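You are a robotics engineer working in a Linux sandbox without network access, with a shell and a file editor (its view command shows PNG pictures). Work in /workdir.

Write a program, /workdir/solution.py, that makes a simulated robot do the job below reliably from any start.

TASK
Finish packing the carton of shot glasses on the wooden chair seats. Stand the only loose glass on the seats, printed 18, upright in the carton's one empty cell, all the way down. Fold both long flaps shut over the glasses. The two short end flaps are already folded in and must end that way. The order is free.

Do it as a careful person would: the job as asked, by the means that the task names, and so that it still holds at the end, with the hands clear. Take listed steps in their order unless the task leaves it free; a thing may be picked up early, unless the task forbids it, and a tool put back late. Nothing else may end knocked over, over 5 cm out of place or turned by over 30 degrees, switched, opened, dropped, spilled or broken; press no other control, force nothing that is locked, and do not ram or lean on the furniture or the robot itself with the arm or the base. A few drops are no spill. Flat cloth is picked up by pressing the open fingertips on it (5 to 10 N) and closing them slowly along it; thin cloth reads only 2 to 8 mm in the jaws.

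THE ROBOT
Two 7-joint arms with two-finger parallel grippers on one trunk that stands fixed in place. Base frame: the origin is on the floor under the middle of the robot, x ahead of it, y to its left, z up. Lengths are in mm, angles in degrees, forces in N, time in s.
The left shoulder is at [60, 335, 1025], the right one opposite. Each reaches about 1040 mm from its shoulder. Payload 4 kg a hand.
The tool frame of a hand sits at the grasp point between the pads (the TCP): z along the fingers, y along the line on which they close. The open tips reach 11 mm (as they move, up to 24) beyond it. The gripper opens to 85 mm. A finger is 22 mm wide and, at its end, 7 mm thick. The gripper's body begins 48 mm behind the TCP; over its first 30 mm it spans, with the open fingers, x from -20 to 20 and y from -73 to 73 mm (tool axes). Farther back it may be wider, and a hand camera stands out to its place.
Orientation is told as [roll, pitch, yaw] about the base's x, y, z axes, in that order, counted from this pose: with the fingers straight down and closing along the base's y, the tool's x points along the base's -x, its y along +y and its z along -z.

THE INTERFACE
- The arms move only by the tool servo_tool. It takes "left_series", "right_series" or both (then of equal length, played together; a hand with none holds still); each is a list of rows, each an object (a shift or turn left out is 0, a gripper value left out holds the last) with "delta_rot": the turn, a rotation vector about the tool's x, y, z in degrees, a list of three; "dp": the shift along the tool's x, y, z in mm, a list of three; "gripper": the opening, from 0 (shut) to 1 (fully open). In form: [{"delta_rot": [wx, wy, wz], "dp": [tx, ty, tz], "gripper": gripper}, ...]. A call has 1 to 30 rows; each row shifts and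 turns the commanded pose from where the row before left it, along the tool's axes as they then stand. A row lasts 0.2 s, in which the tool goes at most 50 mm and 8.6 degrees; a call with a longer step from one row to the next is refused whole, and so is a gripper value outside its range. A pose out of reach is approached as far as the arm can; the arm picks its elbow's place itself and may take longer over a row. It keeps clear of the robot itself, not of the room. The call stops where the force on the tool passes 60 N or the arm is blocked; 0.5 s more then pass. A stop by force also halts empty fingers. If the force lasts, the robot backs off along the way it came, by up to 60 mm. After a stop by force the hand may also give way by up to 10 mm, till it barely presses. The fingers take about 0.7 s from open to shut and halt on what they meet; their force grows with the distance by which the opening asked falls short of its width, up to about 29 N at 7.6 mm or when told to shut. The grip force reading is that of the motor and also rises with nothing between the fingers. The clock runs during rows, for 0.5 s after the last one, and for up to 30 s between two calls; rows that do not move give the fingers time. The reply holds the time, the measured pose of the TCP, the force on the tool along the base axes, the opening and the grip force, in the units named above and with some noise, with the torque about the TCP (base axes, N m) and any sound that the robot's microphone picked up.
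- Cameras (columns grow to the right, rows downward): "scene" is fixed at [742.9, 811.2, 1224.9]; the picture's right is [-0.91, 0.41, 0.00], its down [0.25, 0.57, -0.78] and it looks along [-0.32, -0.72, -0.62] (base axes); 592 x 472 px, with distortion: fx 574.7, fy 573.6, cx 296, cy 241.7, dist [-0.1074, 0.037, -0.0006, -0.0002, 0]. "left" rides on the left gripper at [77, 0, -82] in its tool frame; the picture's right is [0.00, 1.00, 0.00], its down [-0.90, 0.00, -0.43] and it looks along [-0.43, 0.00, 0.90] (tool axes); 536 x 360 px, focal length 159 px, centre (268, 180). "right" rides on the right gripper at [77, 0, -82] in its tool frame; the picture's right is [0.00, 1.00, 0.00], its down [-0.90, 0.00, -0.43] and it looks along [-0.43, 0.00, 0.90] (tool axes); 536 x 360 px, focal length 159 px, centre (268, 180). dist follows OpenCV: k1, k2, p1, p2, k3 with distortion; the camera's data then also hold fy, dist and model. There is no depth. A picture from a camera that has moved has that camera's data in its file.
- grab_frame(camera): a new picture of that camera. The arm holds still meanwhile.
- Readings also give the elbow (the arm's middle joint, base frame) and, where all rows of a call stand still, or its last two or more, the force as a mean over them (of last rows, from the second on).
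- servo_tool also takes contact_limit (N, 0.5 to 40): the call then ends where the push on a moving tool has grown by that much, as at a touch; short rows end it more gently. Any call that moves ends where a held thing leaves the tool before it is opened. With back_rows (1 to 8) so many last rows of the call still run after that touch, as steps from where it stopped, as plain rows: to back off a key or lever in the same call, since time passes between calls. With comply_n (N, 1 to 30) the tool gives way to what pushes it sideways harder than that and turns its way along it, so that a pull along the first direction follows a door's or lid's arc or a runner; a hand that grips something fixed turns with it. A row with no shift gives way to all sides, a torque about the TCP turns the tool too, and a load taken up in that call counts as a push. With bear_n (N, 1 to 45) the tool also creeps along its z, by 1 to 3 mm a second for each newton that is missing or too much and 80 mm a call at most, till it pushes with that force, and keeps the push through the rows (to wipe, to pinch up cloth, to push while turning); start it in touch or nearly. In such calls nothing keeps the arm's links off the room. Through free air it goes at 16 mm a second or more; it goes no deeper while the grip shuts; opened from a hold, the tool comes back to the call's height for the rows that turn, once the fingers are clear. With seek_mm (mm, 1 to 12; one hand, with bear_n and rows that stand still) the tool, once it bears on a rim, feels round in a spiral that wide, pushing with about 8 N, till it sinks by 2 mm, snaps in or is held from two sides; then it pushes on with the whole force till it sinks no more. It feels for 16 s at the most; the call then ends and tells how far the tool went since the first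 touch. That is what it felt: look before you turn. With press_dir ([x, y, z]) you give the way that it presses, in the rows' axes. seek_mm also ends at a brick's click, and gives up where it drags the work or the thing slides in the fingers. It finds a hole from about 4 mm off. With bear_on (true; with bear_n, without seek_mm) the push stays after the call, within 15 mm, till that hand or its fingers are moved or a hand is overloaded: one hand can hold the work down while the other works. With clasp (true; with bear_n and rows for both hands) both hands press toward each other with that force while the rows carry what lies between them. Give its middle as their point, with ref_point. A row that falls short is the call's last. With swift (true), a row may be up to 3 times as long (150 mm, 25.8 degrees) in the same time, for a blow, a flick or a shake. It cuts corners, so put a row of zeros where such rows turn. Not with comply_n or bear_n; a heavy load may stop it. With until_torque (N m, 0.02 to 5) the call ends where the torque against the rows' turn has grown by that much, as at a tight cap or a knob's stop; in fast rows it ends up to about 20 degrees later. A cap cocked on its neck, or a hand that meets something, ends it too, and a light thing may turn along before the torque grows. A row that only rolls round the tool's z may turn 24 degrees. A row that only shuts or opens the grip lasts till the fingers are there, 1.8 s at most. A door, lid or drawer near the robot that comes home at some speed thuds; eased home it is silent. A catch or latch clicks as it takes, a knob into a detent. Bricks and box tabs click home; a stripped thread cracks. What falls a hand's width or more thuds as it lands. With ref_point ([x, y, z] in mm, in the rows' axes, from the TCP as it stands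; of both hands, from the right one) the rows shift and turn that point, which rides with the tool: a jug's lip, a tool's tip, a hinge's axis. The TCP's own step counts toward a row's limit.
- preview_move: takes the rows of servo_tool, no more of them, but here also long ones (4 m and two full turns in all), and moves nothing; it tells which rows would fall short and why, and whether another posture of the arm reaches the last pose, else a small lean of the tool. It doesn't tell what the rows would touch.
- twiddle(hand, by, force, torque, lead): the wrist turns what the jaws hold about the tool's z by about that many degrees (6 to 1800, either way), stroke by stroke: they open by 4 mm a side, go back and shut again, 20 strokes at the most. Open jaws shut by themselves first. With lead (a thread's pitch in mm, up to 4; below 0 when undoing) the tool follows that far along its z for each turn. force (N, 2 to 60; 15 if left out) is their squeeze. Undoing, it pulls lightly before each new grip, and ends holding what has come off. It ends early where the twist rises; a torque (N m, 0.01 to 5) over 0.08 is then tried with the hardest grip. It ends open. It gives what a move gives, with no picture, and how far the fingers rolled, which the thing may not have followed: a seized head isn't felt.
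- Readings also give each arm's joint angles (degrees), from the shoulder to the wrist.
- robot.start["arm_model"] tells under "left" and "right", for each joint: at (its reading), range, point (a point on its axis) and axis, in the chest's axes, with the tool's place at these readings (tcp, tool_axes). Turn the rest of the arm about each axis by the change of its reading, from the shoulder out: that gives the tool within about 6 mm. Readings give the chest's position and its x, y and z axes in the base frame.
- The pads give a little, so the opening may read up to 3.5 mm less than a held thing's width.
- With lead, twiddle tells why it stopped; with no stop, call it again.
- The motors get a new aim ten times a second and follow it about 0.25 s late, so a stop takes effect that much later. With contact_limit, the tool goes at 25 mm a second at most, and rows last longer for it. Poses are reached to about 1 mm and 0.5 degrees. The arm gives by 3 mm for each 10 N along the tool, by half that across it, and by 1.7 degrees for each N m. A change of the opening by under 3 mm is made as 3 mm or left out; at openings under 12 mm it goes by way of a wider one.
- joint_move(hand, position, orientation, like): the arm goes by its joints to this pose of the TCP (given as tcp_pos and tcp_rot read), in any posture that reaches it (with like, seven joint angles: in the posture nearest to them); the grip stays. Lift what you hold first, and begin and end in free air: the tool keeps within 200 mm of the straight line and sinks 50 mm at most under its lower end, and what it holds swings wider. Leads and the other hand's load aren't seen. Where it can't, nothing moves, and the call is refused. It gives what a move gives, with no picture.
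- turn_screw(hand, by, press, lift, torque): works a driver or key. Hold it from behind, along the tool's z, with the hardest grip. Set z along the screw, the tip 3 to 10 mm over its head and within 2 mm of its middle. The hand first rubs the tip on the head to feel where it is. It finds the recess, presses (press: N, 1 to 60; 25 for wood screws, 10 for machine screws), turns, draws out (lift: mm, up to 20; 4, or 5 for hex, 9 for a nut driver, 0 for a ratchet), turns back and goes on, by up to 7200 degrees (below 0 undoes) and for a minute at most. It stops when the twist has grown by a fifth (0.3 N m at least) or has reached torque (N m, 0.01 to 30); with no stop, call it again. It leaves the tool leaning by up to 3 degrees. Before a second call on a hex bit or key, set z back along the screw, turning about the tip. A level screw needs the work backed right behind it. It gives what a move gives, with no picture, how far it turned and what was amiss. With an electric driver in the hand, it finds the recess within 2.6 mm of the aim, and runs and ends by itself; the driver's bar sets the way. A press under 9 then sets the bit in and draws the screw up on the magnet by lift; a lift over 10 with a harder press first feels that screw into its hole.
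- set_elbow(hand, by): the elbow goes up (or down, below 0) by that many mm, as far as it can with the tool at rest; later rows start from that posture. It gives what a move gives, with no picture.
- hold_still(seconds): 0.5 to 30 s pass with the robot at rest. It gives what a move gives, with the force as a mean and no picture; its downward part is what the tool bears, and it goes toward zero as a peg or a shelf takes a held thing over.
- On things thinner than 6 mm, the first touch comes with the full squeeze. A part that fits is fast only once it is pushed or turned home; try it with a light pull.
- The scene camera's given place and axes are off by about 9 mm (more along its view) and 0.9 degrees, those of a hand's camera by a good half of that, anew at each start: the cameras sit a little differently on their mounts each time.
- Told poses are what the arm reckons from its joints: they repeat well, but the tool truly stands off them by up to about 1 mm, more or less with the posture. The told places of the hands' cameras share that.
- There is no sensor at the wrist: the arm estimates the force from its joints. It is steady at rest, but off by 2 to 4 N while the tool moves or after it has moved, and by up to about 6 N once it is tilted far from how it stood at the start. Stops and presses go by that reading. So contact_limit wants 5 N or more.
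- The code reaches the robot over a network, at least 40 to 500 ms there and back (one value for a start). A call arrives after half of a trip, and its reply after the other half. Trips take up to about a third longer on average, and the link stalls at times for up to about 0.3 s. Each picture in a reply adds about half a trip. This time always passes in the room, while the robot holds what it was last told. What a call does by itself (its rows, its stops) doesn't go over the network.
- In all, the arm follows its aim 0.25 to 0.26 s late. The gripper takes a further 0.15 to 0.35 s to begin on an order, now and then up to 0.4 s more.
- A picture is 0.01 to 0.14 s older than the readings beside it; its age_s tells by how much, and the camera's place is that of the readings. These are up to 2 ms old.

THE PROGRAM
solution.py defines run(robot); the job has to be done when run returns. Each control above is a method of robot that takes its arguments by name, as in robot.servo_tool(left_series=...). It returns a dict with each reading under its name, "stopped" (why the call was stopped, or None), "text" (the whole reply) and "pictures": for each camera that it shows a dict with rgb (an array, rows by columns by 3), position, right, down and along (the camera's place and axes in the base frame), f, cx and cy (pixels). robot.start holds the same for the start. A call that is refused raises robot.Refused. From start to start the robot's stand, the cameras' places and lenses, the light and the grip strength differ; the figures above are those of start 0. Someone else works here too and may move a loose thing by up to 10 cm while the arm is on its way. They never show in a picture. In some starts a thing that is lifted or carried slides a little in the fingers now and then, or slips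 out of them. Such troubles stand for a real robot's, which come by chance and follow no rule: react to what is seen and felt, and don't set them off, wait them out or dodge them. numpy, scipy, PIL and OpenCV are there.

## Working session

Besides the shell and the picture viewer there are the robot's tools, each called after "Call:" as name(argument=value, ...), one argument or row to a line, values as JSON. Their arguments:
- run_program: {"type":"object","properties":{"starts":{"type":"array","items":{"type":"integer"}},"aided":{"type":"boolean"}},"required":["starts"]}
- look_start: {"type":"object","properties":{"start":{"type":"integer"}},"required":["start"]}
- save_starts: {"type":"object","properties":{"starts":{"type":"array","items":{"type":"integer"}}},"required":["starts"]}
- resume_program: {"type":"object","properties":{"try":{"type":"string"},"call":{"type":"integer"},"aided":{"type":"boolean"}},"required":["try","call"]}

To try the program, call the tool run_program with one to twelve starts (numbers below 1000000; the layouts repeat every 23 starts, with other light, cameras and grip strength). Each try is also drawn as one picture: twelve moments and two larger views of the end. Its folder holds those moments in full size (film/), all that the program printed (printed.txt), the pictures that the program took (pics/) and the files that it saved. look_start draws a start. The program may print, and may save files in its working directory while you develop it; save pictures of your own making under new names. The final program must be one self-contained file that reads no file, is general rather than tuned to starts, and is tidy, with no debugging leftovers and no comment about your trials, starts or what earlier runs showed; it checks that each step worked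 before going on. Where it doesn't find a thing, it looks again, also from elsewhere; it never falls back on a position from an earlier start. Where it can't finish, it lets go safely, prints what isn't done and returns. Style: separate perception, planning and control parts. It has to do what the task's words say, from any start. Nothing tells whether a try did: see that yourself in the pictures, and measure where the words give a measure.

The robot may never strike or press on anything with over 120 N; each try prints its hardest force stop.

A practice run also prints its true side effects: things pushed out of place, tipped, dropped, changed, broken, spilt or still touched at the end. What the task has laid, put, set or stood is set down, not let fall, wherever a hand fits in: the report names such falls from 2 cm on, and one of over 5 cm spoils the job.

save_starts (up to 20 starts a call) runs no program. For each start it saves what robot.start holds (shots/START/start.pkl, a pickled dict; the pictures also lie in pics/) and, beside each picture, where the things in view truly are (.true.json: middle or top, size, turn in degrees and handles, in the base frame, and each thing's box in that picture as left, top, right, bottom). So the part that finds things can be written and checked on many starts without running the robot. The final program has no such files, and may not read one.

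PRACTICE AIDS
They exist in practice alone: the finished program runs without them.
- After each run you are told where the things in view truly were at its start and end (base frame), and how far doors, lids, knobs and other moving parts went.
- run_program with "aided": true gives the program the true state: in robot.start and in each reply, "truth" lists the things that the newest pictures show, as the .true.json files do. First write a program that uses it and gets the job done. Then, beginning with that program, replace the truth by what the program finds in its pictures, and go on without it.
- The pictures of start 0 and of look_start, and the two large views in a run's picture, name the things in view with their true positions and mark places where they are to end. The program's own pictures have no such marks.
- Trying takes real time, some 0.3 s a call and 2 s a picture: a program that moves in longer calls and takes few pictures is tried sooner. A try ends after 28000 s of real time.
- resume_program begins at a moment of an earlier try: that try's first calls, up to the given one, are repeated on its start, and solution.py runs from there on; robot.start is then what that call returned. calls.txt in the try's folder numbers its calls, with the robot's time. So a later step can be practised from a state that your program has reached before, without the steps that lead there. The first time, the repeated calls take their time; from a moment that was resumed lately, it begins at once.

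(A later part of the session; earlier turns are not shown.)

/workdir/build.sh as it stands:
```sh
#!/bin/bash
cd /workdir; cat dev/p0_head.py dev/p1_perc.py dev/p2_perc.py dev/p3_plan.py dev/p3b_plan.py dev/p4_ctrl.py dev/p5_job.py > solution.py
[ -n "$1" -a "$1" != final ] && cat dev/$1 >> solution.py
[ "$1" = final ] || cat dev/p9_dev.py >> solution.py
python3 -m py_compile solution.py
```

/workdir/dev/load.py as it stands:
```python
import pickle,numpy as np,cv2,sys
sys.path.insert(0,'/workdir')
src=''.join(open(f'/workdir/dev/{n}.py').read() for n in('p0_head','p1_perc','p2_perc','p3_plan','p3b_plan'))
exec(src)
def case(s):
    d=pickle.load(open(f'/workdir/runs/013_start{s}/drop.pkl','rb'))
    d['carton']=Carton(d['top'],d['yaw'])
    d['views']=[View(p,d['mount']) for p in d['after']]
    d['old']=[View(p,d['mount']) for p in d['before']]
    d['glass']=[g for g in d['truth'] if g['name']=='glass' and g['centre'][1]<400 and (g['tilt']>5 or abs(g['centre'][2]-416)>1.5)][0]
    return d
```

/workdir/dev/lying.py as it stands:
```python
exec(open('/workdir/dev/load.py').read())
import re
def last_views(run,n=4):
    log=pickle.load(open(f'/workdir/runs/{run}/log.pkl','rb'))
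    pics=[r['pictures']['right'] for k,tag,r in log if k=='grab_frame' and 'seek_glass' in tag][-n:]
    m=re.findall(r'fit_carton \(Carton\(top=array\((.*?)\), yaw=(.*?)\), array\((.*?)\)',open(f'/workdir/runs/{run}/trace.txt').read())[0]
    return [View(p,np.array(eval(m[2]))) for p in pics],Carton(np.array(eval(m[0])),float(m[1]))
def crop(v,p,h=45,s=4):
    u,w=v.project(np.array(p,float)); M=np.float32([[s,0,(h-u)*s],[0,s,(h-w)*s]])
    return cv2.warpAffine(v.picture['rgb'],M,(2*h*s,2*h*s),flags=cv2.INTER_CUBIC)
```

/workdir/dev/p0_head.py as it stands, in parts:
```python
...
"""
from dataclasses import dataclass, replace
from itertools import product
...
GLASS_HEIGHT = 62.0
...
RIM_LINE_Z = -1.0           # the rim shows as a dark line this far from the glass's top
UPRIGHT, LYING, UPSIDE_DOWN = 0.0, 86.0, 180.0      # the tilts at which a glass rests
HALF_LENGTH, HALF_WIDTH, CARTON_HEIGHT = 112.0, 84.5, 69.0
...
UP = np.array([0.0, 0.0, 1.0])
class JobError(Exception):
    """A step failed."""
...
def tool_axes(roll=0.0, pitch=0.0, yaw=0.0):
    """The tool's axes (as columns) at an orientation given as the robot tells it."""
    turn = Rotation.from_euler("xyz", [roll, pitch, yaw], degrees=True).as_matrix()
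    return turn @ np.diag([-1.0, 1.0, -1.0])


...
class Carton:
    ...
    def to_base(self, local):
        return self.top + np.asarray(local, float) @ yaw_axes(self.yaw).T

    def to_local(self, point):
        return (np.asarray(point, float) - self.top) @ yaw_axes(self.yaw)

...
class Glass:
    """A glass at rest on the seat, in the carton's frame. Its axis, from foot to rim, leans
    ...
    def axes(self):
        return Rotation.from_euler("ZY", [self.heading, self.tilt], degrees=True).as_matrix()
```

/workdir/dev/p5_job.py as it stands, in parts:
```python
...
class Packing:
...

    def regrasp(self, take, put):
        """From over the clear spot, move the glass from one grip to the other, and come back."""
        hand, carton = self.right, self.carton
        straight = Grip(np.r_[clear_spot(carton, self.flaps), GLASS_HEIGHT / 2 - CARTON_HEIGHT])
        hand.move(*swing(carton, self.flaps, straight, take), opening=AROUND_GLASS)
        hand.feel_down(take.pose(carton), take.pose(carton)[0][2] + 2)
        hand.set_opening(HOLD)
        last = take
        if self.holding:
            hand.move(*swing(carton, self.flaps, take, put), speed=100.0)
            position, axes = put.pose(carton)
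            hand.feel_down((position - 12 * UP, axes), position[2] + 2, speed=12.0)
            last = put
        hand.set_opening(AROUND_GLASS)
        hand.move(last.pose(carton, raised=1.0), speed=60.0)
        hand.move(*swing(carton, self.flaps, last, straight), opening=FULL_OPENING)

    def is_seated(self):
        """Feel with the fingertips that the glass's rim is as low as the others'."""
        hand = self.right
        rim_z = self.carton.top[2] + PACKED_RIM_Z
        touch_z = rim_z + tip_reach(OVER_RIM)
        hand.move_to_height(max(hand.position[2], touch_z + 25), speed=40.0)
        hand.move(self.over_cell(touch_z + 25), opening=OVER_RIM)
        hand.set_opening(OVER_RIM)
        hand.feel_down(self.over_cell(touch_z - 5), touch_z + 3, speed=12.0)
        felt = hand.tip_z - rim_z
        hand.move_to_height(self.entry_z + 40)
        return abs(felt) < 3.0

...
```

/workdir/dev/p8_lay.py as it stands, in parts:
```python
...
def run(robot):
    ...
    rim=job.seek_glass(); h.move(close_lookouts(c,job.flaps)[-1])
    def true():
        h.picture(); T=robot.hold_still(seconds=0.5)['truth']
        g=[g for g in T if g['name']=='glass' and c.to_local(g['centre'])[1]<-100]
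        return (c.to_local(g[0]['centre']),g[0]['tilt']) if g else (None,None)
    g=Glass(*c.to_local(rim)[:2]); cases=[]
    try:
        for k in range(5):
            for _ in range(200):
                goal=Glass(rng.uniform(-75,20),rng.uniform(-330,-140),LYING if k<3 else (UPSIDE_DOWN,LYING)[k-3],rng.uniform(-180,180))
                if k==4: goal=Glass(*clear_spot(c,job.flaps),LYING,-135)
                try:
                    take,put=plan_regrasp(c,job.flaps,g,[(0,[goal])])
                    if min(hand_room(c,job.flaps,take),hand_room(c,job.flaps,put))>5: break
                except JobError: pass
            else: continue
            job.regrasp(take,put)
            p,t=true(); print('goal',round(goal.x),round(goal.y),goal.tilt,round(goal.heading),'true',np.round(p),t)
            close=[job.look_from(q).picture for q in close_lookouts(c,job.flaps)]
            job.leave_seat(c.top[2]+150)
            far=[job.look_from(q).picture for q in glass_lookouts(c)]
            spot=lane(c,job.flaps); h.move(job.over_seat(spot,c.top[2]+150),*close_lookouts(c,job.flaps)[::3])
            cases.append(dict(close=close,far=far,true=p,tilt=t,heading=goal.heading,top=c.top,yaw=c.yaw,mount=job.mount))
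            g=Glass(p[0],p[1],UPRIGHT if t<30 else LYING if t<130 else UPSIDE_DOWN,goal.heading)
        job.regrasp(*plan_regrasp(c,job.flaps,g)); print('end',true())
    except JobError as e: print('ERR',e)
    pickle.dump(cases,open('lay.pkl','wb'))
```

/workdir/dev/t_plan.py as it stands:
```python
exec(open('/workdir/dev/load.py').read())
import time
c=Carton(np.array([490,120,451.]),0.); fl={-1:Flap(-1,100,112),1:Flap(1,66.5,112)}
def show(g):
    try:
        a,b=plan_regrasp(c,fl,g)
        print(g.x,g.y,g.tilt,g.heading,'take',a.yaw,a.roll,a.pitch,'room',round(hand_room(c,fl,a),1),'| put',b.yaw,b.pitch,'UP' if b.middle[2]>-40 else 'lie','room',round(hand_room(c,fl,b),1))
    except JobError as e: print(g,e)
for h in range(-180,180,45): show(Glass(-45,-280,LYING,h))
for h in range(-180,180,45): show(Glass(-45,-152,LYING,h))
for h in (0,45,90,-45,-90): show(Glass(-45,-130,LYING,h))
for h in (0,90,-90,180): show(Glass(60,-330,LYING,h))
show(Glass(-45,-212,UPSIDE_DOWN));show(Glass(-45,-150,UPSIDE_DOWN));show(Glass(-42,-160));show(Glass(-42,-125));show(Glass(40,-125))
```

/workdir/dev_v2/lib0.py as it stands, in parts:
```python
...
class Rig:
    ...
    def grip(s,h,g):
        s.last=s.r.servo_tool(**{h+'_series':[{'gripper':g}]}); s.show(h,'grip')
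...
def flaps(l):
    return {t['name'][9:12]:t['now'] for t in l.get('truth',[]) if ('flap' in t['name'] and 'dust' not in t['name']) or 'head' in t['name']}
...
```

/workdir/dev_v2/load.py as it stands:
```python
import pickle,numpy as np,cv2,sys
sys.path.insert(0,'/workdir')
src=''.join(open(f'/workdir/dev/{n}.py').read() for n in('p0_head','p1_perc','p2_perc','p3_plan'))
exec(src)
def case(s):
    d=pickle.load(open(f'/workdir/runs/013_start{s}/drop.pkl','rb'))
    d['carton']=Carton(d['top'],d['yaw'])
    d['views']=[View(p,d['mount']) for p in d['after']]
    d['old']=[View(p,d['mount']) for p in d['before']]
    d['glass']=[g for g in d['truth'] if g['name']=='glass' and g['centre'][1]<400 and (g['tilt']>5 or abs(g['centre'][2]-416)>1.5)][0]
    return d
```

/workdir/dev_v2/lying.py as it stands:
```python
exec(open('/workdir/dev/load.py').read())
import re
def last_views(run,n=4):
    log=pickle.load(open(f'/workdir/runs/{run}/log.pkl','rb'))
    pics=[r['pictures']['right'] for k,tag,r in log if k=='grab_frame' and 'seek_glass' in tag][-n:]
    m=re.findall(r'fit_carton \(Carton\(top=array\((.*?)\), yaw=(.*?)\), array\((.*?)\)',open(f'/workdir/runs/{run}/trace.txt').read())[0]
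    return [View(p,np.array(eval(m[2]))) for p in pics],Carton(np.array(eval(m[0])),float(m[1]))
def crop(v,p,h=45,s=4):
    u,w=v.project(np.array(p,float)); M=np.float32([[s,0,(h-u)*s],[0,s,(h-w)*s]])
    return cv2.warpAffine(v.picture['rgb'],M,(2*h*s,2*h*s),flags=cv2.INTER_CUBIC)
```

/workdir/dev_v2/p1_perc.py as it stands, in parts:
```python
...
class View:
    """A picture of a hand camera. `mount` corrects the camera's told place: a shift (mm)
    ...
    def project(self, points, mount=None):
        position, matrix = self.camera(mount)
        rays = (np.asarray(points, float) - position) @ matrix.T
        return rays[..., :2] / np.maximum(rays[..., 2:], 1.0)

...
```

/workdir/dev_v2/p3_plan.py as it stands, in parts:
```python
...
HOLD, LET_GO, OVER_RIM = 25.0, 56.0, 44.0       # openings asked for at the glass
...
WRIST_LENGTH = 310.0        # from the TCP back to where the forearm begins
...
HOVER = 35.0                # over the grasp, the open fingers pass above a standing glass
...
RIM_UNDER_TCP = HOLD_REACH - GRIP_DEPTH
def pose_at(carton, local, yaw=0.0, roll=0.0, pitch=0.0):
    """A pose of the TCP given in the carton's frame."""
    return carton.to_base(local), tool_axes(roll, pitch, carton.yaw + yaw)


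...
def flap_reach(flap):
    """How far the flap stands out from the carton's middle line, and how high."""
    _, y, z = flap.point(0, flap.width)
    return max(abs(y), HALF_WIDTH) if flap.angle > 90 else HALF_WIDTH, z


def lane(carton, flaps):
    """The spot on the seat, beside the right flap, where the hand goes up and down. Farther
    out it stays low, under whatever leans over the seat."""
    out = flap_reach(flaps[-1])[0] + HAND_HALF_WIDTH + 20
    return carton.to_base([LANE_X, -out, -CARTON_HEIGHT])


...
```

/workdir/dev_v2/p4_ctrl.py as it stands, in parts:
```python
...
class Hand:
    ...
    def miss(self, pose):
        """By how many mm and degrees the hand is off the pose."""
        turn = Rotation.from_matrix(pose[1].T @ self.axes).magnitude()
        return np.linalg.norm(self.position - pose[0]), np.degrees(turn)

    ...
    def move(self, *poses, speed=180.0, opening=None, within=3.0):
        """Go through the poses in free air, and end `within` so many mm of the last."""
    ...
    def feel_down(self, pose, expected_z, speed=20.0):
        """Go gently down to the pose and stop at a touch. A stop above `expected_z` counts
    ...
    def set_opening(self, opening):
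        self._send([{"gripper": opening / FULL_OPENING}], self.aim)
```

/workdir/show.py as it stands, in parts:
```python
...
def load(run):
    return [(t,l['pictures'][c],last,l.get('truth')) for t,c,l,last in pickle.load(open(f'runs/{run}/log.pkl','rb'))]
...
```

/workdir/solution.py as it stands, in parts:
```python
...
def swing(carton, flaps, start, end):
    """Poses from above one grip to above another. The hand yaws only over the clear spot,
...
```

View /workdir/runs/016_start0/film.png

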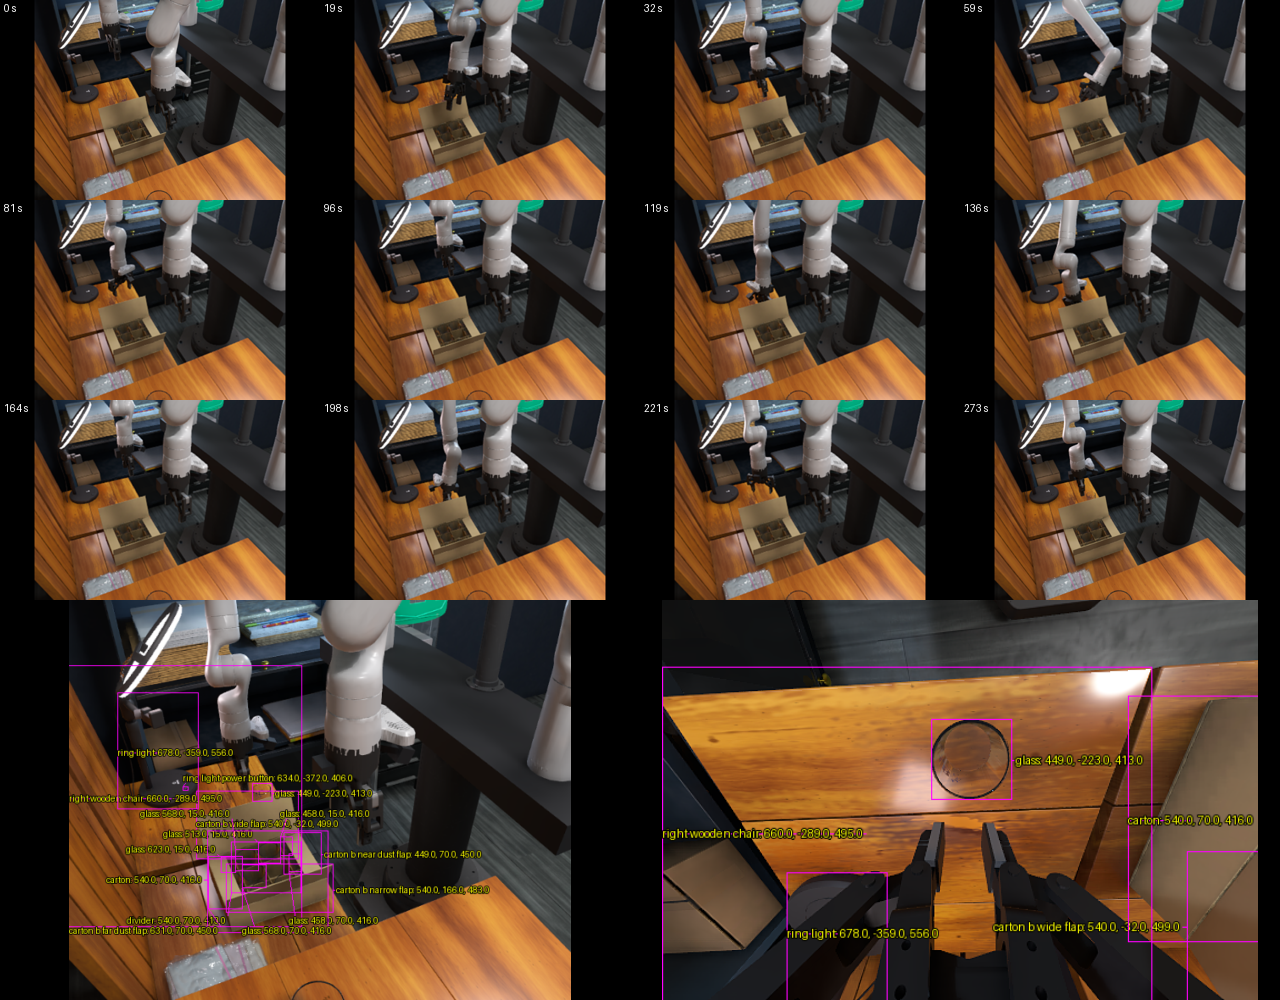

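```bash
cd /workdir && cat > dev/lampgap.py <<'E'
exec(open('/workdir/dev/load.py').read())
import re
def gaps(run,lim=60):
    log=pickle.load(open(f'/workdir/runs/{run}/log.pkl','rb'))
    top=np.array(eval(re.findall(r'fit_carton \(Carton\(top=array\((.*?)\)',open(f'/workdir/runs/{run}/trace.txt').read())[0]))
    n=np.array([.716,-.271,.639]);n/=np.linalg.norm(n);a=np.cross(n,UP);a/=np.linalg.norm(a);b=np.cross(n,a)
    t=np.linspace(0,6.283,60)[:,None]; ring=top+[112,-455,362]+125*(np.cos(t)*a+np.sin(t)*b)
    out=[]
    for i,(k,tag,r) in enumerate(log):
        if 'right_elbow' not in r: continue
        T=np.array(r['right_tcp_pos']);A=tool_axes(*r['right_tcp_rot']);W=T-310*A[:,2];E=np.array(r['right_elbow'])
        s=np.linspace(0,1,30)[:,None];P=np.vstack([W+s*(E-W),T+s*(W-T)])
        out.append((round(np.linalg.norm(P[:,None]-ring,axis=-1).min()),i+1,tag[:20],np.round(T-top).tolist(),r['right_tcp_rot'],np.round(E).tolist()))
    return out
if __name__=='__main__':
    for run in sys.argv[1:]:
        print(run)
        for o in sorted(gaps(run))[:6]: print('  ',*o)
E
python3 dev/lampgap.py 016_start0 011_start33 012_start2 012_start1; python3 - <<'E'
exec(open('/workdir/dev/lampgap.py').read().split("if __name__")[0])
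for o in gaps('016_start0'):
    if 18<=o[1]<=29: print(*o)
E
```

```text
016_start0
   104 22 move<regrasp [-33.0, -253.0, 18.0] [0.2, 44.0, -160.2] [466.0, -385.0, 928.0]
   104 27 move<regrasp [-32.0, -252.0, 18.0] [0.2, 44.0, -160.2] [466.0, -383.0, 929.0]
   114 24 feel_down<regrasp [-33.0, -243.0, -27.0] [0.2, 44.1, -160.2] [456.0, -374.0, 889.0]
   115 23 feel_down<regrasp [-34.0, -242.0, -30.0] [0.2, 44.0, -160.2] [455.0, -373.0, 886.0]
   115 25 feel_down<regrasp [-33.0, -242.0, -30.0] [0.2, 44.0, -160.2] [455.0, -372.0, 887.0]
   115 26 set_opening<regrasp< [-32.0, -242.0, -30.0] [0.2, 44.0, -160.2] [455.0, -372.0, 887.0]
011_start33
   111 1 move<survey [36.0, -255.0, 326.0] [0.0, -0.1, -0.1] [368.0, -290.0, 1309.0]
   125 17 move<grasp<pack_glas [-51.0, -320.0, 39.0] [0.2, -0.1, -0.1] [449.0, -196.0, 1114.0]
   126 19 feel_down<grasp<pack [-51.0, -320.0, 4.0] [0.1, -0.1, -0.1] [452.0, -188.0, 1078.0]
   126 21 set_opening<grasp<pa [-51.0, -320.0, 4.0] [0.1, -0.1, 0.3] [452.0, -188.0, 1079.0]
   186 16 move<seek_glass<pack [-45.0, -213.0, 39.0] [-0.3, 0.2, -0.2] [427.0, -143.0, 1109.0]
   190 14 move<look_from<seek_ [-30.0, -205.0, 151.0] [0.2, 0.0, -44.7] [395.0, -156.0, 1211.0]
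012_start2
   110 20 move<grasp<pack_glas [19.0, -374.0, 39.0] [0.2, -11.6, 0.0] [460.0, -227.0, 1104.0]
   116 22 feel_down<grasp<pack [19.0, -373.0, 3.0] [0.1, -11.7, 0.0] [464.0, -219.0, 1068.0]
   116 24 set_opening<grasp<pa [19.0, -373.0, 4.0] [0.1, -11.8, 0.0] [464.0, -220.0, 1068.0]
   127 17 move<grasp<pack_glas [-50.0, -320.0, 40.0] [0.1, -0.1, -0.3] [463.0, -245.0, 1110.0]
   127 19 move<move_to_height< [-50.0, -320.0, 39.0] [0.0, -0.1, 0.2] [463.0, -245.0, 1110.0]
   140 1 move<survey [-16.0, -259.0, 253.0] [0.0, 0.0, 0.0] [398.0, -273.0, 1268.0]
012_start1
   100 1 move<survey [32.0, -271.0, 289.0] [0.0, -0.1, 0.0] [382.0, -295.0, 1293.0]
   125 17 move<grasp<pack_glas [-50.0, -320.0, 38.0] [-0.1, 0.2, 0.3] [449.0, -197.0, 1115.0]
   125 19 move<move_to_height< [-50.0, -320.0, 38.0] [-0.2, 0.2, 0.3] [449.0, -197.0, 1115.0]
   149 20 move<grasp<pack_glas [-17.0, -281.0, 39.0] [0.0, -4.7, 0.2] [432.0, -154.0, 1114.0]
   152 22 feel_down<grasp<pack [-17.0, -281.0, 3.0] [0.0, -4.7, 0.3] [435.0, -146.0, 1078.0]
   152 24 set_opening<grasp<pa [-17.0, -281.0, 4.0] [0.0, -4.7, 0.3] [435.0, -146.0, 1079.0]
327 18 move<regrasp [-58.0, -336.0, 27.0] [0.1, -41.9, -0.4] [365.0, -58.0, 927.0]
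348 19 feel_down<regrasp [-58.0, -320.0, -29.0] [0.1, -41.8, -0.4] [349.0, -55.0, 890.0]
350 20 set_opening<regrasp< [-58.0, -320.0, -28.0] [0.0, -42.1, 0.0] [347.0, -55.0, 888.0]
144 21 move<regrasp [-45.0, -300.0, 29.0] [0.1, -0.3, -126.7] [461.0, -228.0, 1103.0]
104 22 move<regrasp [-33.0, -253.0, 18.0] [0.2, 44.0, -160.2] [466.0, -385.0, 928.0]
115 23 feel_down<regrasp [-34.0, -242.0, -30.0] [0.2, 44.0, -160.2] [455.0, -373.0, 886.0]
114 24 feel_down<regrasp [-33.0, -243.0, -27.0] [0.2, 44.1, -160.2] [456.0, -374.0, 889.0]
115 25 feel_down<regrasp [-33.0, -242.0, -30.0] [0.2, 44.0, -160.2] [455.0, -372.0, 887.0]
115 26 set_opening<regrasp< [-32.0, -242.0, -30.0] [0.2, 44.0, -160.2] [455.0, -372.0, 887.0]
104 27 move<regrasp [-32.0, -252.0, 18.0] [0.2, 44.0, -160.2] [466.0, -383.0, 929.0]
134 28 move<regrasp [-45.0, -300.0, 30.0] [0.1, 0.0, -19.9] [469.0, -267.0, 1101.0]
132 29 move<regrasp [-45.0, -300.0, 30.0] [0.1, 0.0, -0.2] [470.0, -275.0, 1100.0]
```

```bash
cd /workdir && python3 - <<'E'
exec(open('/workdir/dev/load.py').read())
log=pickle.load(open('/workdir/runs/016_start0/log.pkl','rb'))
st=pickle.load(open('/workdir/shots/0/start.pkl','rb'))
print([j['range'] for j in st['arm_model']['right']['joints']] if 'joints' in st['arm_model']['right'] else st['arm_model']['right'])
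S=np.array([60,-335,1025.])
for i,(k,tag,r) in enumerate(log):
    if k!='servo_tool' or i>60 or 'feel' in tag or 'set_op' in tag: continue
    T=np.array(r['right_tcp_pos']);A=tool_axes(*r['right_tcp_rot']);W=T-310*A[:,2];E=np.array(r['right_elbow'])
    u=(W-S)/np.linalg.norm(W-S);up=UP-u*u[2];up/=np.linalg.norm(up);left=np.cross(up,u)
    print(i+1,tag[:16],np.round(T),np.round(r['right_tcp_rot']),'sw',round(np.degrees(np.arctan2((E-S)@left,(E-S)@up))),np.round(E),np.round(r['right_joint angles']).astype(int))
E
```

```text
{'at': [7.51, 51.05, -22.03, 95.78, 27.76, 38.58, 135.82], 'range': [[-175.0, 175.0], [-126.0, 126.0], [-175.0, 175.0], [2.0, 145.0], [-175.0, 175.0], [-117.0, 117.0], [-175.0, 175.0]], 'point': [[60.0, -330.0, -128.4], [60.7, -335.3, 0.0], [223.7, -320.3, 132.3], [383.7, -293.2, 266.4], [474.9, -196.8, 105.6], [522.2, -150.5, 22.9], [522.3, -150.1, -144.6]], 'axis': [[0.0, 0.0, 1.0], [-0.1307, 0.9914, 0.0], [-0.771, -0.1016, -0.6287], [-0.355, 0.8882, 0.2917], [-0.4484, -0.4356, 0.7805], [-0.6962, 0.7178, 0.0006], [-0.0009, -0.0017, 1.0]], 'slides': [False, False, False, False, False, False, False], 'tcp': [522.4, -149.8, -286.6], 'tool_axes': [[-1.0, 0.001, -0.0009], [0.001, 1.0, 0.0017], [0.0009, 0.0017, -1.0]]}
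1 move<survey [ 522. -150.  738.] [ 0.  0. -0.] sw -18 [ 384. -293. 1291.] [  8  51 -22  96  28  39 136]
2 move<look_from<s [584.  73. 608.] [-0.  0. -0.] sw -24 [ 422. -128. 1096.] [ 30  81 -22  48  26  55 130]
4 move<look_from<s [548.  48. 588.] [  0.   0. -45.] sw -12 [ 406. -113. 1127.] [ 33  76 -10  62  15  43  88]
6 move<look_from<s [528.   9. 597.] [  -0.    0. -100.] sw -1 [ 385. -101. 1164.] [36 71  1 74 -2 35 46]
8 move<look_from<s [528.  64. 597.] [  0.  20. -45.] sw -28 [ 453. -197. 1094.] [ 20  81 -26  58  10  50 103]
10 move<look_from<s [518.  64. 607.] [ 22.   0. -45.] sw -3 [ 365.  -93. 1191.] [39 67 -2 94 15 -3 81]
12 move<look_from<s [558.  24. 622.] [ -0. -18. -45.] sw 7 [ 330.  -34. 1155.] [48 72  8 68 15 42 78]
14 move<look_from<s [ 511. -134.  602.] [ -0.  -0. -45.] sw -7 [ 420. -207. 1204.] [20 65 -6 94 15 22 99]
16 move<seek_glass [ 495. -144.  491.] [ 0. -0.  0.] sw -10 [ 456. -211. 1105.] [ 17  79  -8  90  39  13 123]
17 move<<module> [ 495. -214.  490.] [ 0. -0.  0.] sw -8 [ 466. -259. 1109.] [ 11  78  -6  95  43   9 126]
18 move<regrasp [ 482. -265.  478.] [  0. -42.  -0.] sw 34 [365. -58. 927.] [ 43 103  21 119 -12 -71 134]
21 move<regrasp [ 495. -230.  480.] [   0.   -0. -127.] sw 2 [ 461. -228. 1103.] [ 15  79   3  95 -23   7  61]
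22 move<regrasp [ 507. -183.  470.] [   0.   44. -160.] sw -37 [ 466. -385.  928.] [ -7 104 -21 112   6 -73  35]
27 move<regrasp [ 508. -182.  469.] [   0.   44. -160.] sw -37 [ 466. -383.  929.] [ -7 104 -21 111   6 -72  35]
28 move<regrasp [ 495. -230.  481.] [  0.   0. -20.] sw -7 [ 469. -267. 1101.] [ 10  80  -5  95  37   7 113]
29 move<regrasp [ 495. -230.  481.] [ 0.  0. -0.] sw -8 [ 470. -275. 1100.] [  8  80  -6  94  47   8 124]
32 move<look_from [ 495. -145.  490.] [-0. -0. -0.] sw -12 [ 458. -216. 1103.] [ 17  79 -10  90  42  14 120]
34 move<look_from [ 494. -214.  490.] [ -0.   0. -70.] sw -3 [ 462. -239. 1111.] [14 78 -2 95 14  7 82]
36 move<look_from [ 495. -214.  490.] [ 0. -0. 55.] sw -19 [ 474. -310. 1099.] [  4  80 -16  94  69  17 160]
38 move<look_from [ 494. -214.  490.] [0. 0. 0.] sw -10 [ 468. -267. 1108.] [ 10  79  -8  94  47  10 123]
40 move<leave_seat [ 494. -144.  601.] [0. 0. 0.] sw -16 [ 434. -250. 1200.] [ 13  66 -15  98  40  22 123]
41 move<look_from [ 510. -135.  601.] [ -0.  -0. -45.] sw -9 [ 425. -218. 1201.] [18 65 -9 94 22 22 93]
43 move<look_from [ 450. -219.  601.] [-0.  0.  0.] sw -8 [ 428. -270. 1220.] [ 10  62  -8 112  48   9 119]
45 move<look_from [ 571. -100.  602.] [-0.  0.  0.] sw -24 [ 452. -254. 1157.] [ 12  72 -23  78  38  38 129]
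47 move<look_from [519.  30. 671.] [0. 0. 0.] sw -25 [ 412. -174. 1195.] [ 25  67 -26  75  34  46 120]
49 move<<module> [ 495. -213.  489.] [0. 0. 0.] sw -10 [ 468. -269. 1107.] [  9  79  -8  94  50  10 120]
50 move<regrasp [ 510. -183.  472.] [   0.    6. -161.] sw -2 [ 458. -210. 1093.] [ 18  81   0  94 -26  -1  28]
53 move<regrasp [ 496. -230.  479.] [ 0.  0. -3.] sw -9 [ 471. -280. 1098.] [  8  80  -7  94  49   9 119]
54 move<regrasp [ 550. -161.  473.] [-0.  6. 45.] sw -34 [ 480. -299. 1035.] [  5  89 -29  71  57  41 167]
57 move<regrasp [ 548. -162.  472.] [ 0.  6. 44.] sw -34 [ 480. -301. 1034.] [  5  89 -29  71  56  40 167]
58 move<regrasp [ 494. -231.  480.] [0. 0. 0.] sw -13 [ 473. -296. 1096.] [  5  80 -10  94  62  12 111]
61 move<look_from [ 494. -144.  490.] [-0.  0.  0.] sw -19 [ 466. -245. 1096.] [ 13  80 -16  90  58  19 108]
```

```bash
cd /workdir && python3 - <<'E'
import numpy as np
UP=np.array([0,0,1.]);S=np.array([60,-335,1025.])
n=np.array([.716,-.271,.639]);n/=np.linalg.norm(n);a=np.cross(n,UP);a/=np.linalg.norm(a);b=np.cross(n,a)
t=np.linspace(0,6.283,60)[:,None]
for top in([490,120,451],[540,70,451]):
  top=np.array(top,float); ring=top+[112,-455,362]+125*(np.cos(t)*a+np.sin(t)*b)
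  for sw in (0,-20):
    print(top,'swivel',sw,'cols x=',list(range(-280,121,40)))
    for y in range(-120,-481,-40):
        row=[]
        for x in range(-280,121,40):
            best=999
            for z in (190,250,340):
                W=top+[x,y,z];d=np.linalg.norm(W-S);u=(W-S)/d;al=(420**2-314**2+d*d)/2/d;r=np.sqrt(max(0,420**2-al*al))
                up=UP-u*u[2];up/=np.linalg.norm(up);E=S+al*u+r*(np.cos(np.radians(sw))*up+np.sin(np.radians(sw))*np.cross(up,u))
                s=np.linspace(0,1,30)[:,None];P=np.vstack([W+s*(E-W),S+s*(E-S)])
                best=min(best,np.linalg.norm(P[:,None]-ring,axis=-1).min())
            row.append(round(best))
        print('%5d'%y,' '.join('%4d'%v for v in row))
E
```

```text
[490. 120. 451.] swivel 0 cols x= [-280, -240, -200, -160, -120, -80, -40, 0, 40, 80, 120]
 -120  421  396  369  339  310  285  261  239  219  201  186
 -160  408  376  343  312  284  257  232  210  189  172  156
 -200  387  350  315  283  254  228  202  179  158  139  124
 -240  361  319  281  249  222  198  173  149  126  106   90
 -280  325  278  241  212  187  166  145  120   97   75   57
 -320  274  228  194  169  150  133  116   94   70   47   26
 -360  207  171  143  125  113  101   89   70   46   23    6
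 -400  131  108   96   85   80   74   66   51   28    8   16
 -440   72   61   62   58   59   56   51   38   14   10    8
 -480   64   63   57   56   56   53   46   32    8    7    5
[490. 120. 451.] swivel -20 cols x= [-280, -240, -200, -160, -120, -80, -40, 0, 40, 80, 120]
 -120  358  325  294  266  243  223  207  193  179  170  161
 -160  335  298  265  237  213  194  178  165  151  141  132
 -200  306  265  231  204  182  164  150  137  123  112  102
 -240  271  228  194  168  149  133  121  109   95   84   70
 -280  229  185  153  131  115  103   93   83   70   54   38
 -320  174  138  112   95   84   78   71   61   48   27   10
 -360  115   88   77   66   62   59   54   44   29    9   13
 -400   70   55   58   53   54   52   48   36   16    7   10
 -440   67   68   66   67   65   60   51   34    9   10    5
 -480  135  120  109  100   91   79   62   36   10   11    7
[540.  70. 451.] swivel 0 cols x= [-280, -240, -200, -160, -120, -80, -40, 0, 40, 80, 120]
 -120  432  399  368  340  314  289  266  245  227  210  195
 -160  405  369  338  310  285  259  236  214  195  178  164
 -200  370  334  304  278  255  231  206  183  162  145  130
 -240  327  293  265  243  223  202  178  154  132  112   96
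 -280  275  245  223  206  191  174  151  127  104   82   63
 -320  218  195  180  169  159  147  127  103   79   57   38
 -360  158  149  141  137  132  124  107   83   59   38   22
 -400  115  117  114  114  112  107   91   67   44   23   10
 -440  107  107  105  105  104   98   81   55   32   13    6
 -480  137  124  117  113  107   97   76   49   25    6   12
[540.  70. 451.] swivel -20 cols x= [-280, -240, -200, -160, -120, -80, -40, 0, 40, 80, 120]
 -120  351  319  292  270  252  238  224  211  202  188  179
 -160  317  285  259  238  221  209  196  183  172  157  147
 -200  279  247  223  205  191  180  168  156  142  126  114
 -240  235  206  185  171  161  153  142  131  113   96   82
 -280  186  166  150  141  135  129  120  107   87   68   52
 -320  139  130  122  117  115  112  102   86   65   45   29
 -360  108  109  106  105  105  102   91   70   48   29   14
 -400  112  114  110  110  107   99   84   60   37   17    7
 -440  155  143  135  128  119  105   81   55   31   11    6
 -480  212  189  171  154  136  112   83   54   27    6   12
```

```bash
cd /workdir && python3 - <<'E'
exec(open('/workdir/dev/lampgap.py').read().split("if __name__")[0])
import os,glob
for d in sorted(glob.glob('/workdir/runs/0*')):
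    if not os.path.exists(d+'/log.pkl'): continue
    try: g=[o for o in gaps(os.path.basename(d)) if o[1]>1]
    except Exception as e: continue
    top=re.findall(r'fit_carton \(Carton\(top=array\(\[(.*?)\]',open(d+'/trace.txt').read())[0]
    o=min(g)
    if o[0]<120: print(os.path.basename(d),top,*o)
E
cat dev/p8_scen.py
```

```text
008_start24 490.4, 119.8, 450.4 37 20 move<grasp<pack_glas [29.0, -372.0, 39.0] [0.1, 0.0, 0.1] [472.0, -304.0, 1105.0]
008_start25 540. , 119.8, 450.8 74 20 move<grasp<pack_glas [40.0, -291.0, 38.0] [0.2, 0.3, 0.0] [477.0, -292.0, 1070.0]
010_start2 540. , 119.3, 450.1 83 22 move<<module> [-34.0, -418.0, 5.0] [0.1, -1.2, 0.1] [477.0, -325.0, 1077.0]
011_start44 539.2, 118.9, 451.2 114 22 feel_down<grasp<pack [-86.0, -412.0, 4.0] [0.0, 0.1, 0.0] [474.0, -278.0, 1078.0]
012_start2 540.3, 119. , 450.7 110 20 move<grasp<pack_glas [19.0, -374.0, 39.0] [0.2, -11.6, 0.0] [460.0, -227.0, 1104.0]
016_start0 539.7,  70.5, 451.1 104 22 move<regrasp [-33.0, -253.0, 18.0] [0.2, 44.0, -160.2] [466.0, -385.0, 928.0]


# DEV ONLY: scenario, the robot first carries the glass to another spot
_plain=run
def run(robot):
    job=Packing(robot); job.spot_carton(); job.survey()
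    key=(int(round(job.carton.top[0]/50)),int(round((job.carton.top[1]-20)/50)))
    target={(11,1):[48,-345,0],(10,2):[15,-395,0],(11,2):[-35,-418,0]}[key]
    goal=job.carton.to_base(target)
    rim=job.seek_glass(); h=job.right
    axes=grasp_pose(job.carton,goal)[1]
    def P(p,z): return at_height(p,job.carton.seat_z+GLASS_HEIGHT+z)-RIM_UNDER_TCP*axes[:,2],axes
    h.move(grasp_pose(job.carton,rim,HOVER))
    rim=find_loose_glass(job.look(),job.carton,h.position,150)
    h.move(P(rim,35)); h.move(P(rim,0),speed=40); h.set_opening(HOLD)
    h.move(P(rim,15),P(goal,15),P(goal,0.5),speed=50); h.set_opening(85); h.move(P(goal,35))
    job.leave_seat(700)
    h.move(rest_pose(job.carton,-1))
    start=dict(h.reading); start['pictures']=robot.start['pictures']
    class R:
        Refused=robot.Refused
        def __getattr__(s,n): return start if n=='start' else getattr(robot,n)
    _plain(R())
```

```bash
cd /workdir
cat >> dev/lying.py <<'E'
import glob
def lay_cases():
    out=[]
    for f in sorted(glob.glob('/workdir/runs/*/lay.pkl')):
        for i,d in enumerate(pickle.load(open(f,'rb'))):
            if d['true'] is None: continue
            d['name']=f.split('/')[-2]+'_%d'%i; d['carton']=Carton(d['top'],d['yaw'])
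            d['cv']=[View(p,d['mount']) for p in d['close']]; d['fv']=[View(p,d['mount']) for p in d['far']]
            out.append(d)
    return out
E
python3 - <<'E'
exec(open('/workdir/dev/lying.py').read())
rows=[]
for d in lay_cases():
    g=Glass(*d['true'][:2],88.,d['heading']); t=np.linspace(0,6.283,13)[:-1]
    P=np.vstack([np.stack([r*np.cos(t),r*np.sin(t),0*t+z],-1) for r,z in((24.7,30),(21,-31))])@g.axes.T+d['true']
    row=[]
    for v in d['cv']:
        p=d['carton'].to_base(d['true']); im=crop(v,p); q=(v.project(d['carton'].to_base(P))-v.project(p)+45)*4
        for a in q: cv2.circle(im,(int(a[0]),int(a[1])),1,(0,255,0),-1)
        row.append(im)
    rows.append(np.hstack(row))
cv2.imwrite('v/lying.png',np.vstack(rows)[...,::-1])
E
```

```text
(no output)
```

View /workdir/v/lying.png

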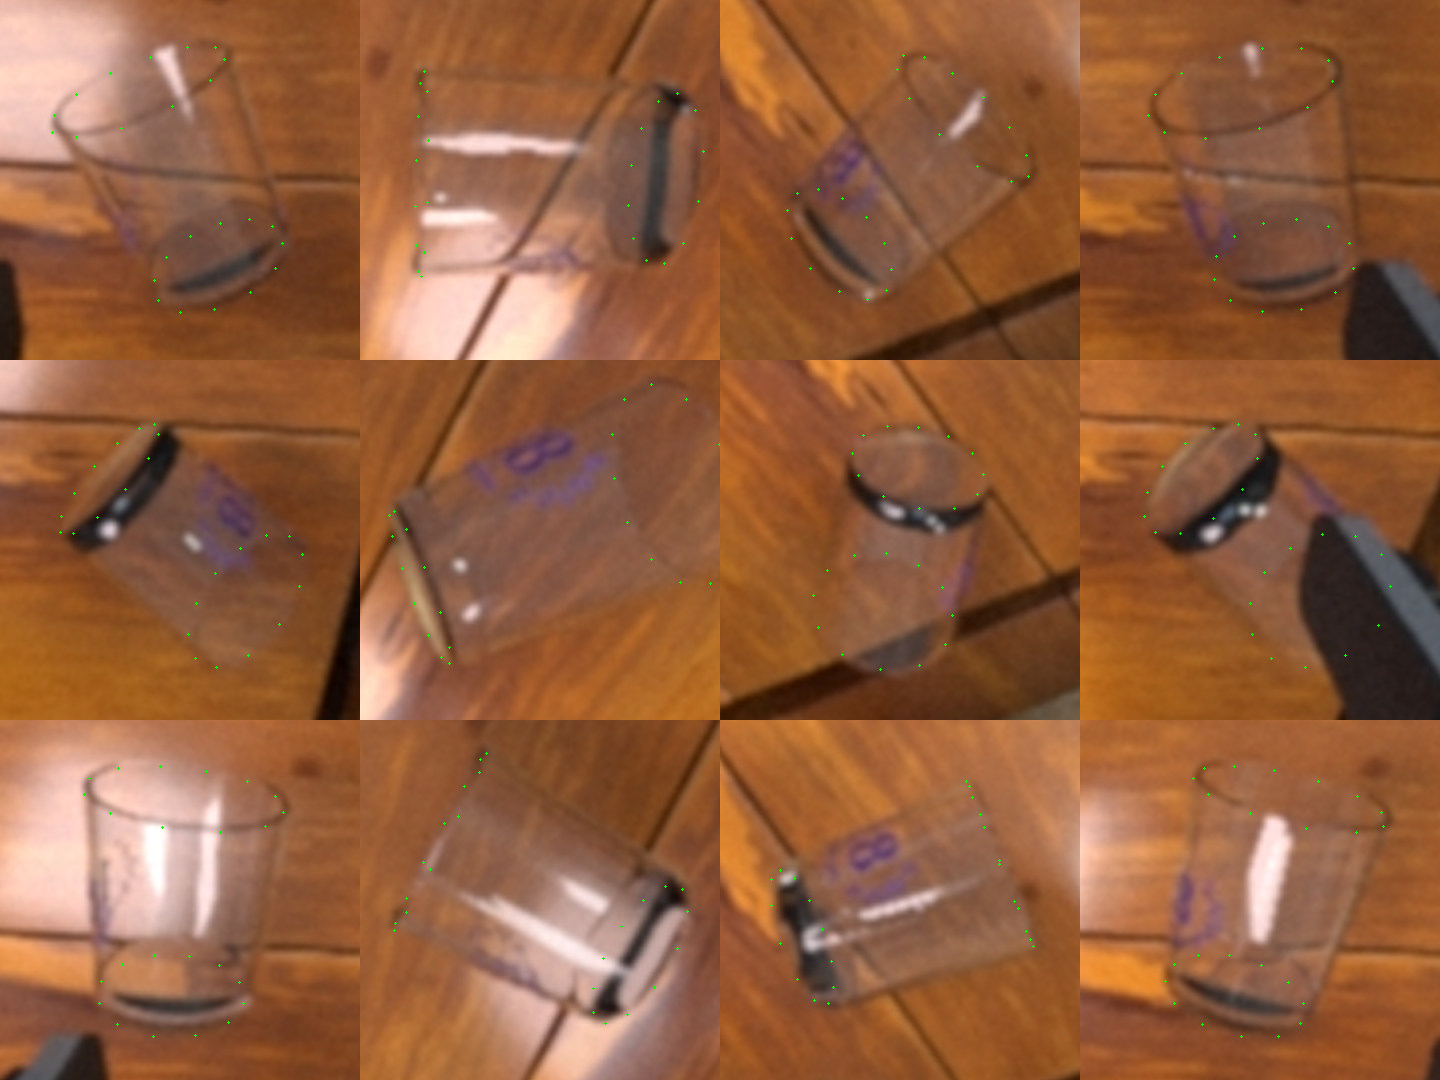

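```bash
cd /workdir && cat > dev/p3b_plan.py <<'E'
# ---- Putting a fallen glass right ----------------------------------------------------

AROUND_GLASS = 70.0                         # the opening that passes over a glass
RAISED = np.array([0.0, -16.0, 55.0])       # from a grip to clear above it
HAND_BOXES = [((-11, 11), (-43, 43), (-48, 17)),                    # fingers, in the tool's frame
              ((-20, 20), (-68, 68), (-78, -48)),                   # knuckles
              ((-68, 98), (-38, 38), (-130, -74)),                  # body and camera
              ((-47, 90), (-47, 47), (-180, -130)),
              ((-50, 50), (-50, 50), (-WRIST_LENGTH, -180))]
HAND_POINTS = np.array([point for box in HAND_BOXES
                        for point in product(*(np.linspace(*span, 5) for span in box))])


@dataclass(frozen=True)
class Grip:
    """The hand at a glass's middle, in the carton's frame. It leans by `pitch` about the line
    on which it closes, rolls about the level line across that, and yaws."""
    middle: np.ndarray
    yaw: float = 0.0
    roll: float = 0.0
    pitch: float = 0.0

    def pose(self, carton, raised=0.0):
        turn = Rotation.from_euler("ZXY", [carton.yaw + self.yaw, self.roll, self.pitch], degrees=True)
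        axes = turn.as_matrix() @ tool_axes()
        return carton.to_base(self.middle + raised * RAISED) - 12 * axes[:, 2], axes

    def toward(self, other, share):
        return Grip(*(a + share * (b - a) for a, b in zip(astuple(self), astuple(other))))


def clear_spot(carton, flaps):
    """A glass standing beside the lane, where the hand can turn and lean freely."""
    x, y, _ = carton.to_local(lane(carton, flaps))
    return Glass(x, y - 70)


def hand_room(carton, flaps, grip):
    """The least room that the hand has, at the grip and above it. The seat, whose height is
    well known, counts as 8 mm farther off. The wrist keeps away from the lamp and the backrest."""
    poses = [grip.pose(carton, raised) for raised in (0.0, 1.0)]
    x, y, z = carton.to_local(np.vstack([tcp + HAND_POINTS @ axes.T for tcp, axes in poses])).T
    out, high = flap_reach(flaps[-1])
    to_carton = np.max([np.abs(x) - HALF_LENGTH, -y - np.interp(z, [0, high], [HALF_WIDTH, out]),
                        z - high], axis=0)
    tcp, axes = poses[1]
    wrist_x, wrist_y, _ = carton.to_local(tcp - WRIST_LENGTH * axes[:, 2])
    return min(to_carton.min(), z.min() + CARTON_HEIGHT + 8,
               wrist_y + 335, wrist_y + 290 - 0.75 * wrist_x, 110 - wrist_x)


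def strain(carton, flaps, grip):
    """Grows with the hand's lean, and steeply as its room runs out."""
    if abs(grip.pitch) > 62 or (room := hand_room(carton, flaps, grip)) < 0:
        return np.inf
    return grip.pitch ** 2 + 3 * grip.roll ** 2 + 100 * max(0.0, 14 - room) ** 2


def crosswise(glass):
    """The yaws, within the wrist's range, at which the fingers close across the glass, each
    with the glass's tilt as seen along it."""
    headings = [glass.heading] if glass.tilt == LYING else range(0, 180, 45)
    return [((heading + turn + 300) % 360 - 300, sign * glass.tilt)
            for heading in headings for turn, sign in ((0, 1), (180, -1))]


def plan_regrasp(carton, flaps, glass, goals=None):
    """The grips that take the glass and put it on the clear spot: upright if the hand can lean
    enough for that, else lying, at best with its rim toward the robot, to be stood up next."""
    spot = clear_spot(carton, flaps)
    goals = goals or [(spot, 0)] + [(replace(spot, tilt=LYING, heading=heading), detour) for heading, detour
                           in ((180, 12000), (135, 12000), (0, 30000), (-45, 30000))]
    best, least = None, np.inf
    for (yaw, tilt), pitch in product(crosswise(glass), range(-60, 61, 6)):
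        takes = [Grip(glass.middle, yaw, roll, pitch)
                 for roll in ((0, -10, 10, -20, 20) if glass.tilt == LYING else (0,))]
        take = min(takes, key=lambda grip: strain(carton, flaps, grip))
        for goal, detour in goals:
            for goal_yaw, goal_tilt in crosswise(goal):
                put = Grip(goal.middle, goal_yaw, 0.0, (pitch + goal_tilt - tilt + 180) % 360 - 180)
                cost = detour + strain(carton, flaps, take) + strain(carton, flaps, put)
                if cost < least:
                    best, least = (take, put), cost
    if best is None:
        raise JobError("the glass lies where the hand has no room")
    return best


def swing_path(carton, flaps, start, end):
    """Poses from above one grip to above another. The hand yaws only over the clear spot,
    while it hangs straight."""
    spot = clear_spot(carton, flaps).middle
    stops = [start, Grip(spot, start.yaw), Grip(spot, end.yaw), end]
    return [a.toward(b, share).pose(carton, raised=1.0)
            for a, b in zip(stops, stops[1:]) for share in (0, 1 / 3, 2 / 3, 1)]


def close_lookouts(carton, flaps):
    """Low views of the seat from several sides. The last is over the clear spot."""
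    x, y, _ = clear_spot(carton, flaps).middle
    z = GLASS_HEIGHT + RIM_UNDER_TCP + HOVER - CARTON_HEIGHT
    return [pose_at(carton, [x, y + 70, z]), pose_at(carton, [x, y, z], -70),
            pose_at(carton, [x, y, z], 45), pose_at(carton, [x, y, z])]


E
sed -i 's/^from dataclasses import dataclass, replace/from dataclasses import astuple, dataclass, replace/; s/UPRIGHT, LYING, UPSIDE_DOWN = 0.0, 86.0/UPRIGHT, LYING, UPSIDE_DOWN = 0.0, 87.0/' dev/p0_head.py
python3 - <<'E'
import re
j=open('dev/p5_job.py').read()
a=j.index('    def regrasp(');b=j.index('    def is_seated')
j=j[:a]+'''    def swing(self, start, end, opening=None):
        """Go from above one grip to above another, keeping the elbow up and off the lamp."""
        for pose in swing_path(self.carton, self.flaps, start, end):
            if max(self.right.miss(pose)) > 3:
                self.right.move(pose, speed=100.0, opening=opening)
                self.right.raise_elbow()

    def regrasp(self, take, put):
        """From over the clear spot, move the glass from one grip to the other, and come back."""
        hand, carton = self.right, self.carton
        straight = Grip(clear_spot(carton, self.flaps).middle)
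        hand.set_opening(AROUND_GLASS)
        self.swing(straight, take)
        hand.feel_down(take.pose(carton), take.pose(carton)[0][2] + 2)
        hand.set_opening(HOLD)
        last = take
        if self.holding:
            self.swing(take, put)
            position, axes = put.pose(carton)
            hand.feel_down((position - 12 * UP, axes), position[2] + 2, speed=12.0)
            last = put
        hand.set_opening(AROUND_GLASS)
        self.swing(last, straight)

'''+j[b:]
open('dev/p5_job.py','w').write(j)
c=open('dev/p4_ctrl.py').read()
c=c.rstrip('\n')+'''

    def raise_elbow(self):
        self.reading = self.robot.set_elbow(hand=self.name, by=100)


'''
open('dev/p4_ctrl.py','w').write(c)
s=open('dev/p8_lay.py').read()
s=s.replace("Glass(*clear_spot(c,job.flaps),LYING,-135)","replace(clear_spot(c,job.flaps),tilt=LYING,heading=180)").replace("[(0,[goal])]","[(goal,0)]").replace("range(200)","range(40)").replace("rng.uniform(-330,-140)","rng.uniform(-300,-135)").replace("LYING if k<3 else (UPSIDE_DOWN,LYING)[k-3]","UPSIDE_DOWN if k==3 else LYING")
s=s.replace("if min(hand_room(c,job.flaps,take),hand_room(c,job.flaps,put))>5: break","plan_regrasp(c,job.flaps,goal)\n                    if min(hand_room(c,job.flaps,take),hand_room(c,job.flaps,put))>3: break")
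s=s.replace("""        job.regrasp(*plan_regrasp(c,job.flaps,g)); print('end',true())""","""        job.regrasp(*plan_regrasp(c,job.flaps,g)); print('end',true())""")
open('dev/p8_lay.py','w').write(s)
E
time python3 dev/t_plan.py; ./build.sh p8_lay.py
```

```text
-45 -280 87.0 -180 take -180 0 42 room 20.3 | put 0 -45.0 UP room 27.7
-45 -280 87.0 -135 take -135 0 0 room 26.4 | put -180 0.0 lie room 23.8
-45 -280 87.0 -90 take -90 0 0 room 26.4 | put -180 0.0 lie room 23.8
-45 -280 87.0 -45 take -45 0 0 room 26.4 | put -180 0.0 lie room 23.8
-45 -280 87.0 0 take 0 0 0 room 26.4 | put -180 0.0 lie room 23.8
-45 -280 87.0 45 take 45 0 36 room 12.9 | put 0 -51.0 UP room 17.0
-45 -280 87.0 90 take -270 0 36 room 11.0 | put 0 -51.0 UP room 17.0
-45 -280 87.0 135 take -225 0 42 room 17.0 | put 0 -45.0 UP room 27.7
-45 -152 87.0 -180 take -180 -20 42 room 5.4 | put 0 -45.0 UP room 27.7
-45 -152 87.0 -135 take 45 0 -42 room 14.6 | put -180 45.0 UP room 27.7
-45 -152 87.0 -90 take -270 -10 -30 room 6.0 | put -180 57.0 UP room 27.1
-45 -152 87.0 -45 take -225 -20 -18 room 9.0 | put 0 -18.0 lie room 23.2
-45 -152 87.0 0 take 0 20 0 room 5.5 | put -180 0.0 lie room 23.8
-45 -152 87.0 45 take 45 10 -30 room 14.2 | put 0 -30.0 lie room 21.5
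-45 -152 87.0 90 take -270 0 -24 room 16.8 | put 0 -24.0 lie room 22.3
-45 -152 87.0 135 take -225 -20 -18 room 9.0 | put 0 -18.0 lie room 23.2
Glass(x=-45, y=-130, tilt=87.0, heading=0) the glass lies where the hand has no room
-45 -130 87.0 45 take 45 10 -42 room 7.3 | put 0 -42.0 lie room 20.3
-45 -130 87.0 90 take -270 0 -30 room 5.2 | put 0 -30.0 lie room 21.5
Glass(x=-45, y=-130, tilt=87.0, heading=-45) the glass lies where the hand has no room
-45 -130 87.0 -90 take -270 0 -30 room 5.2 | put -180 57.0 UP room 27.1
60 -330 87.0 0 take 0 -20 0 room 9.1 | put -180 0.0 lie room 23.8
60 -330 87.0 90 take -270 0 42 room 18.2 | put 0 -45.0 UP room 27.7
60 -330 87.0 -90 take -90 10 -18 room 15.9 | put 0 -18.0 lie room 23.2
60 -330 87.0 180 take 0 -10 -42 room 13.0 | put -180 45.0 UP room 27.7
-45 -212 180.0 0.0 take 0 0 -48 room 23.7 | put -180 45.0 lie room 20.0
-45 -150 180.0 0.0 take 45 0 -42 room 15.8 | put -180 51.0 lie room 19.7
-42 -160 0.0 0.0 take -270 0 -24 room 14.5 | put 0 -24.0 UP room 30.0
-42 -125 0.0 0.0 take 45 0 -54 room 2.7 | put 0 -54.0 UP room 10.3
40 -125 0.0 0.0 take 45 0 -54 room 2.7 | put 0 -54.0 UP room 10.3
real	0m9.716s
user	0m9.824s
sys	0m0.068s
```

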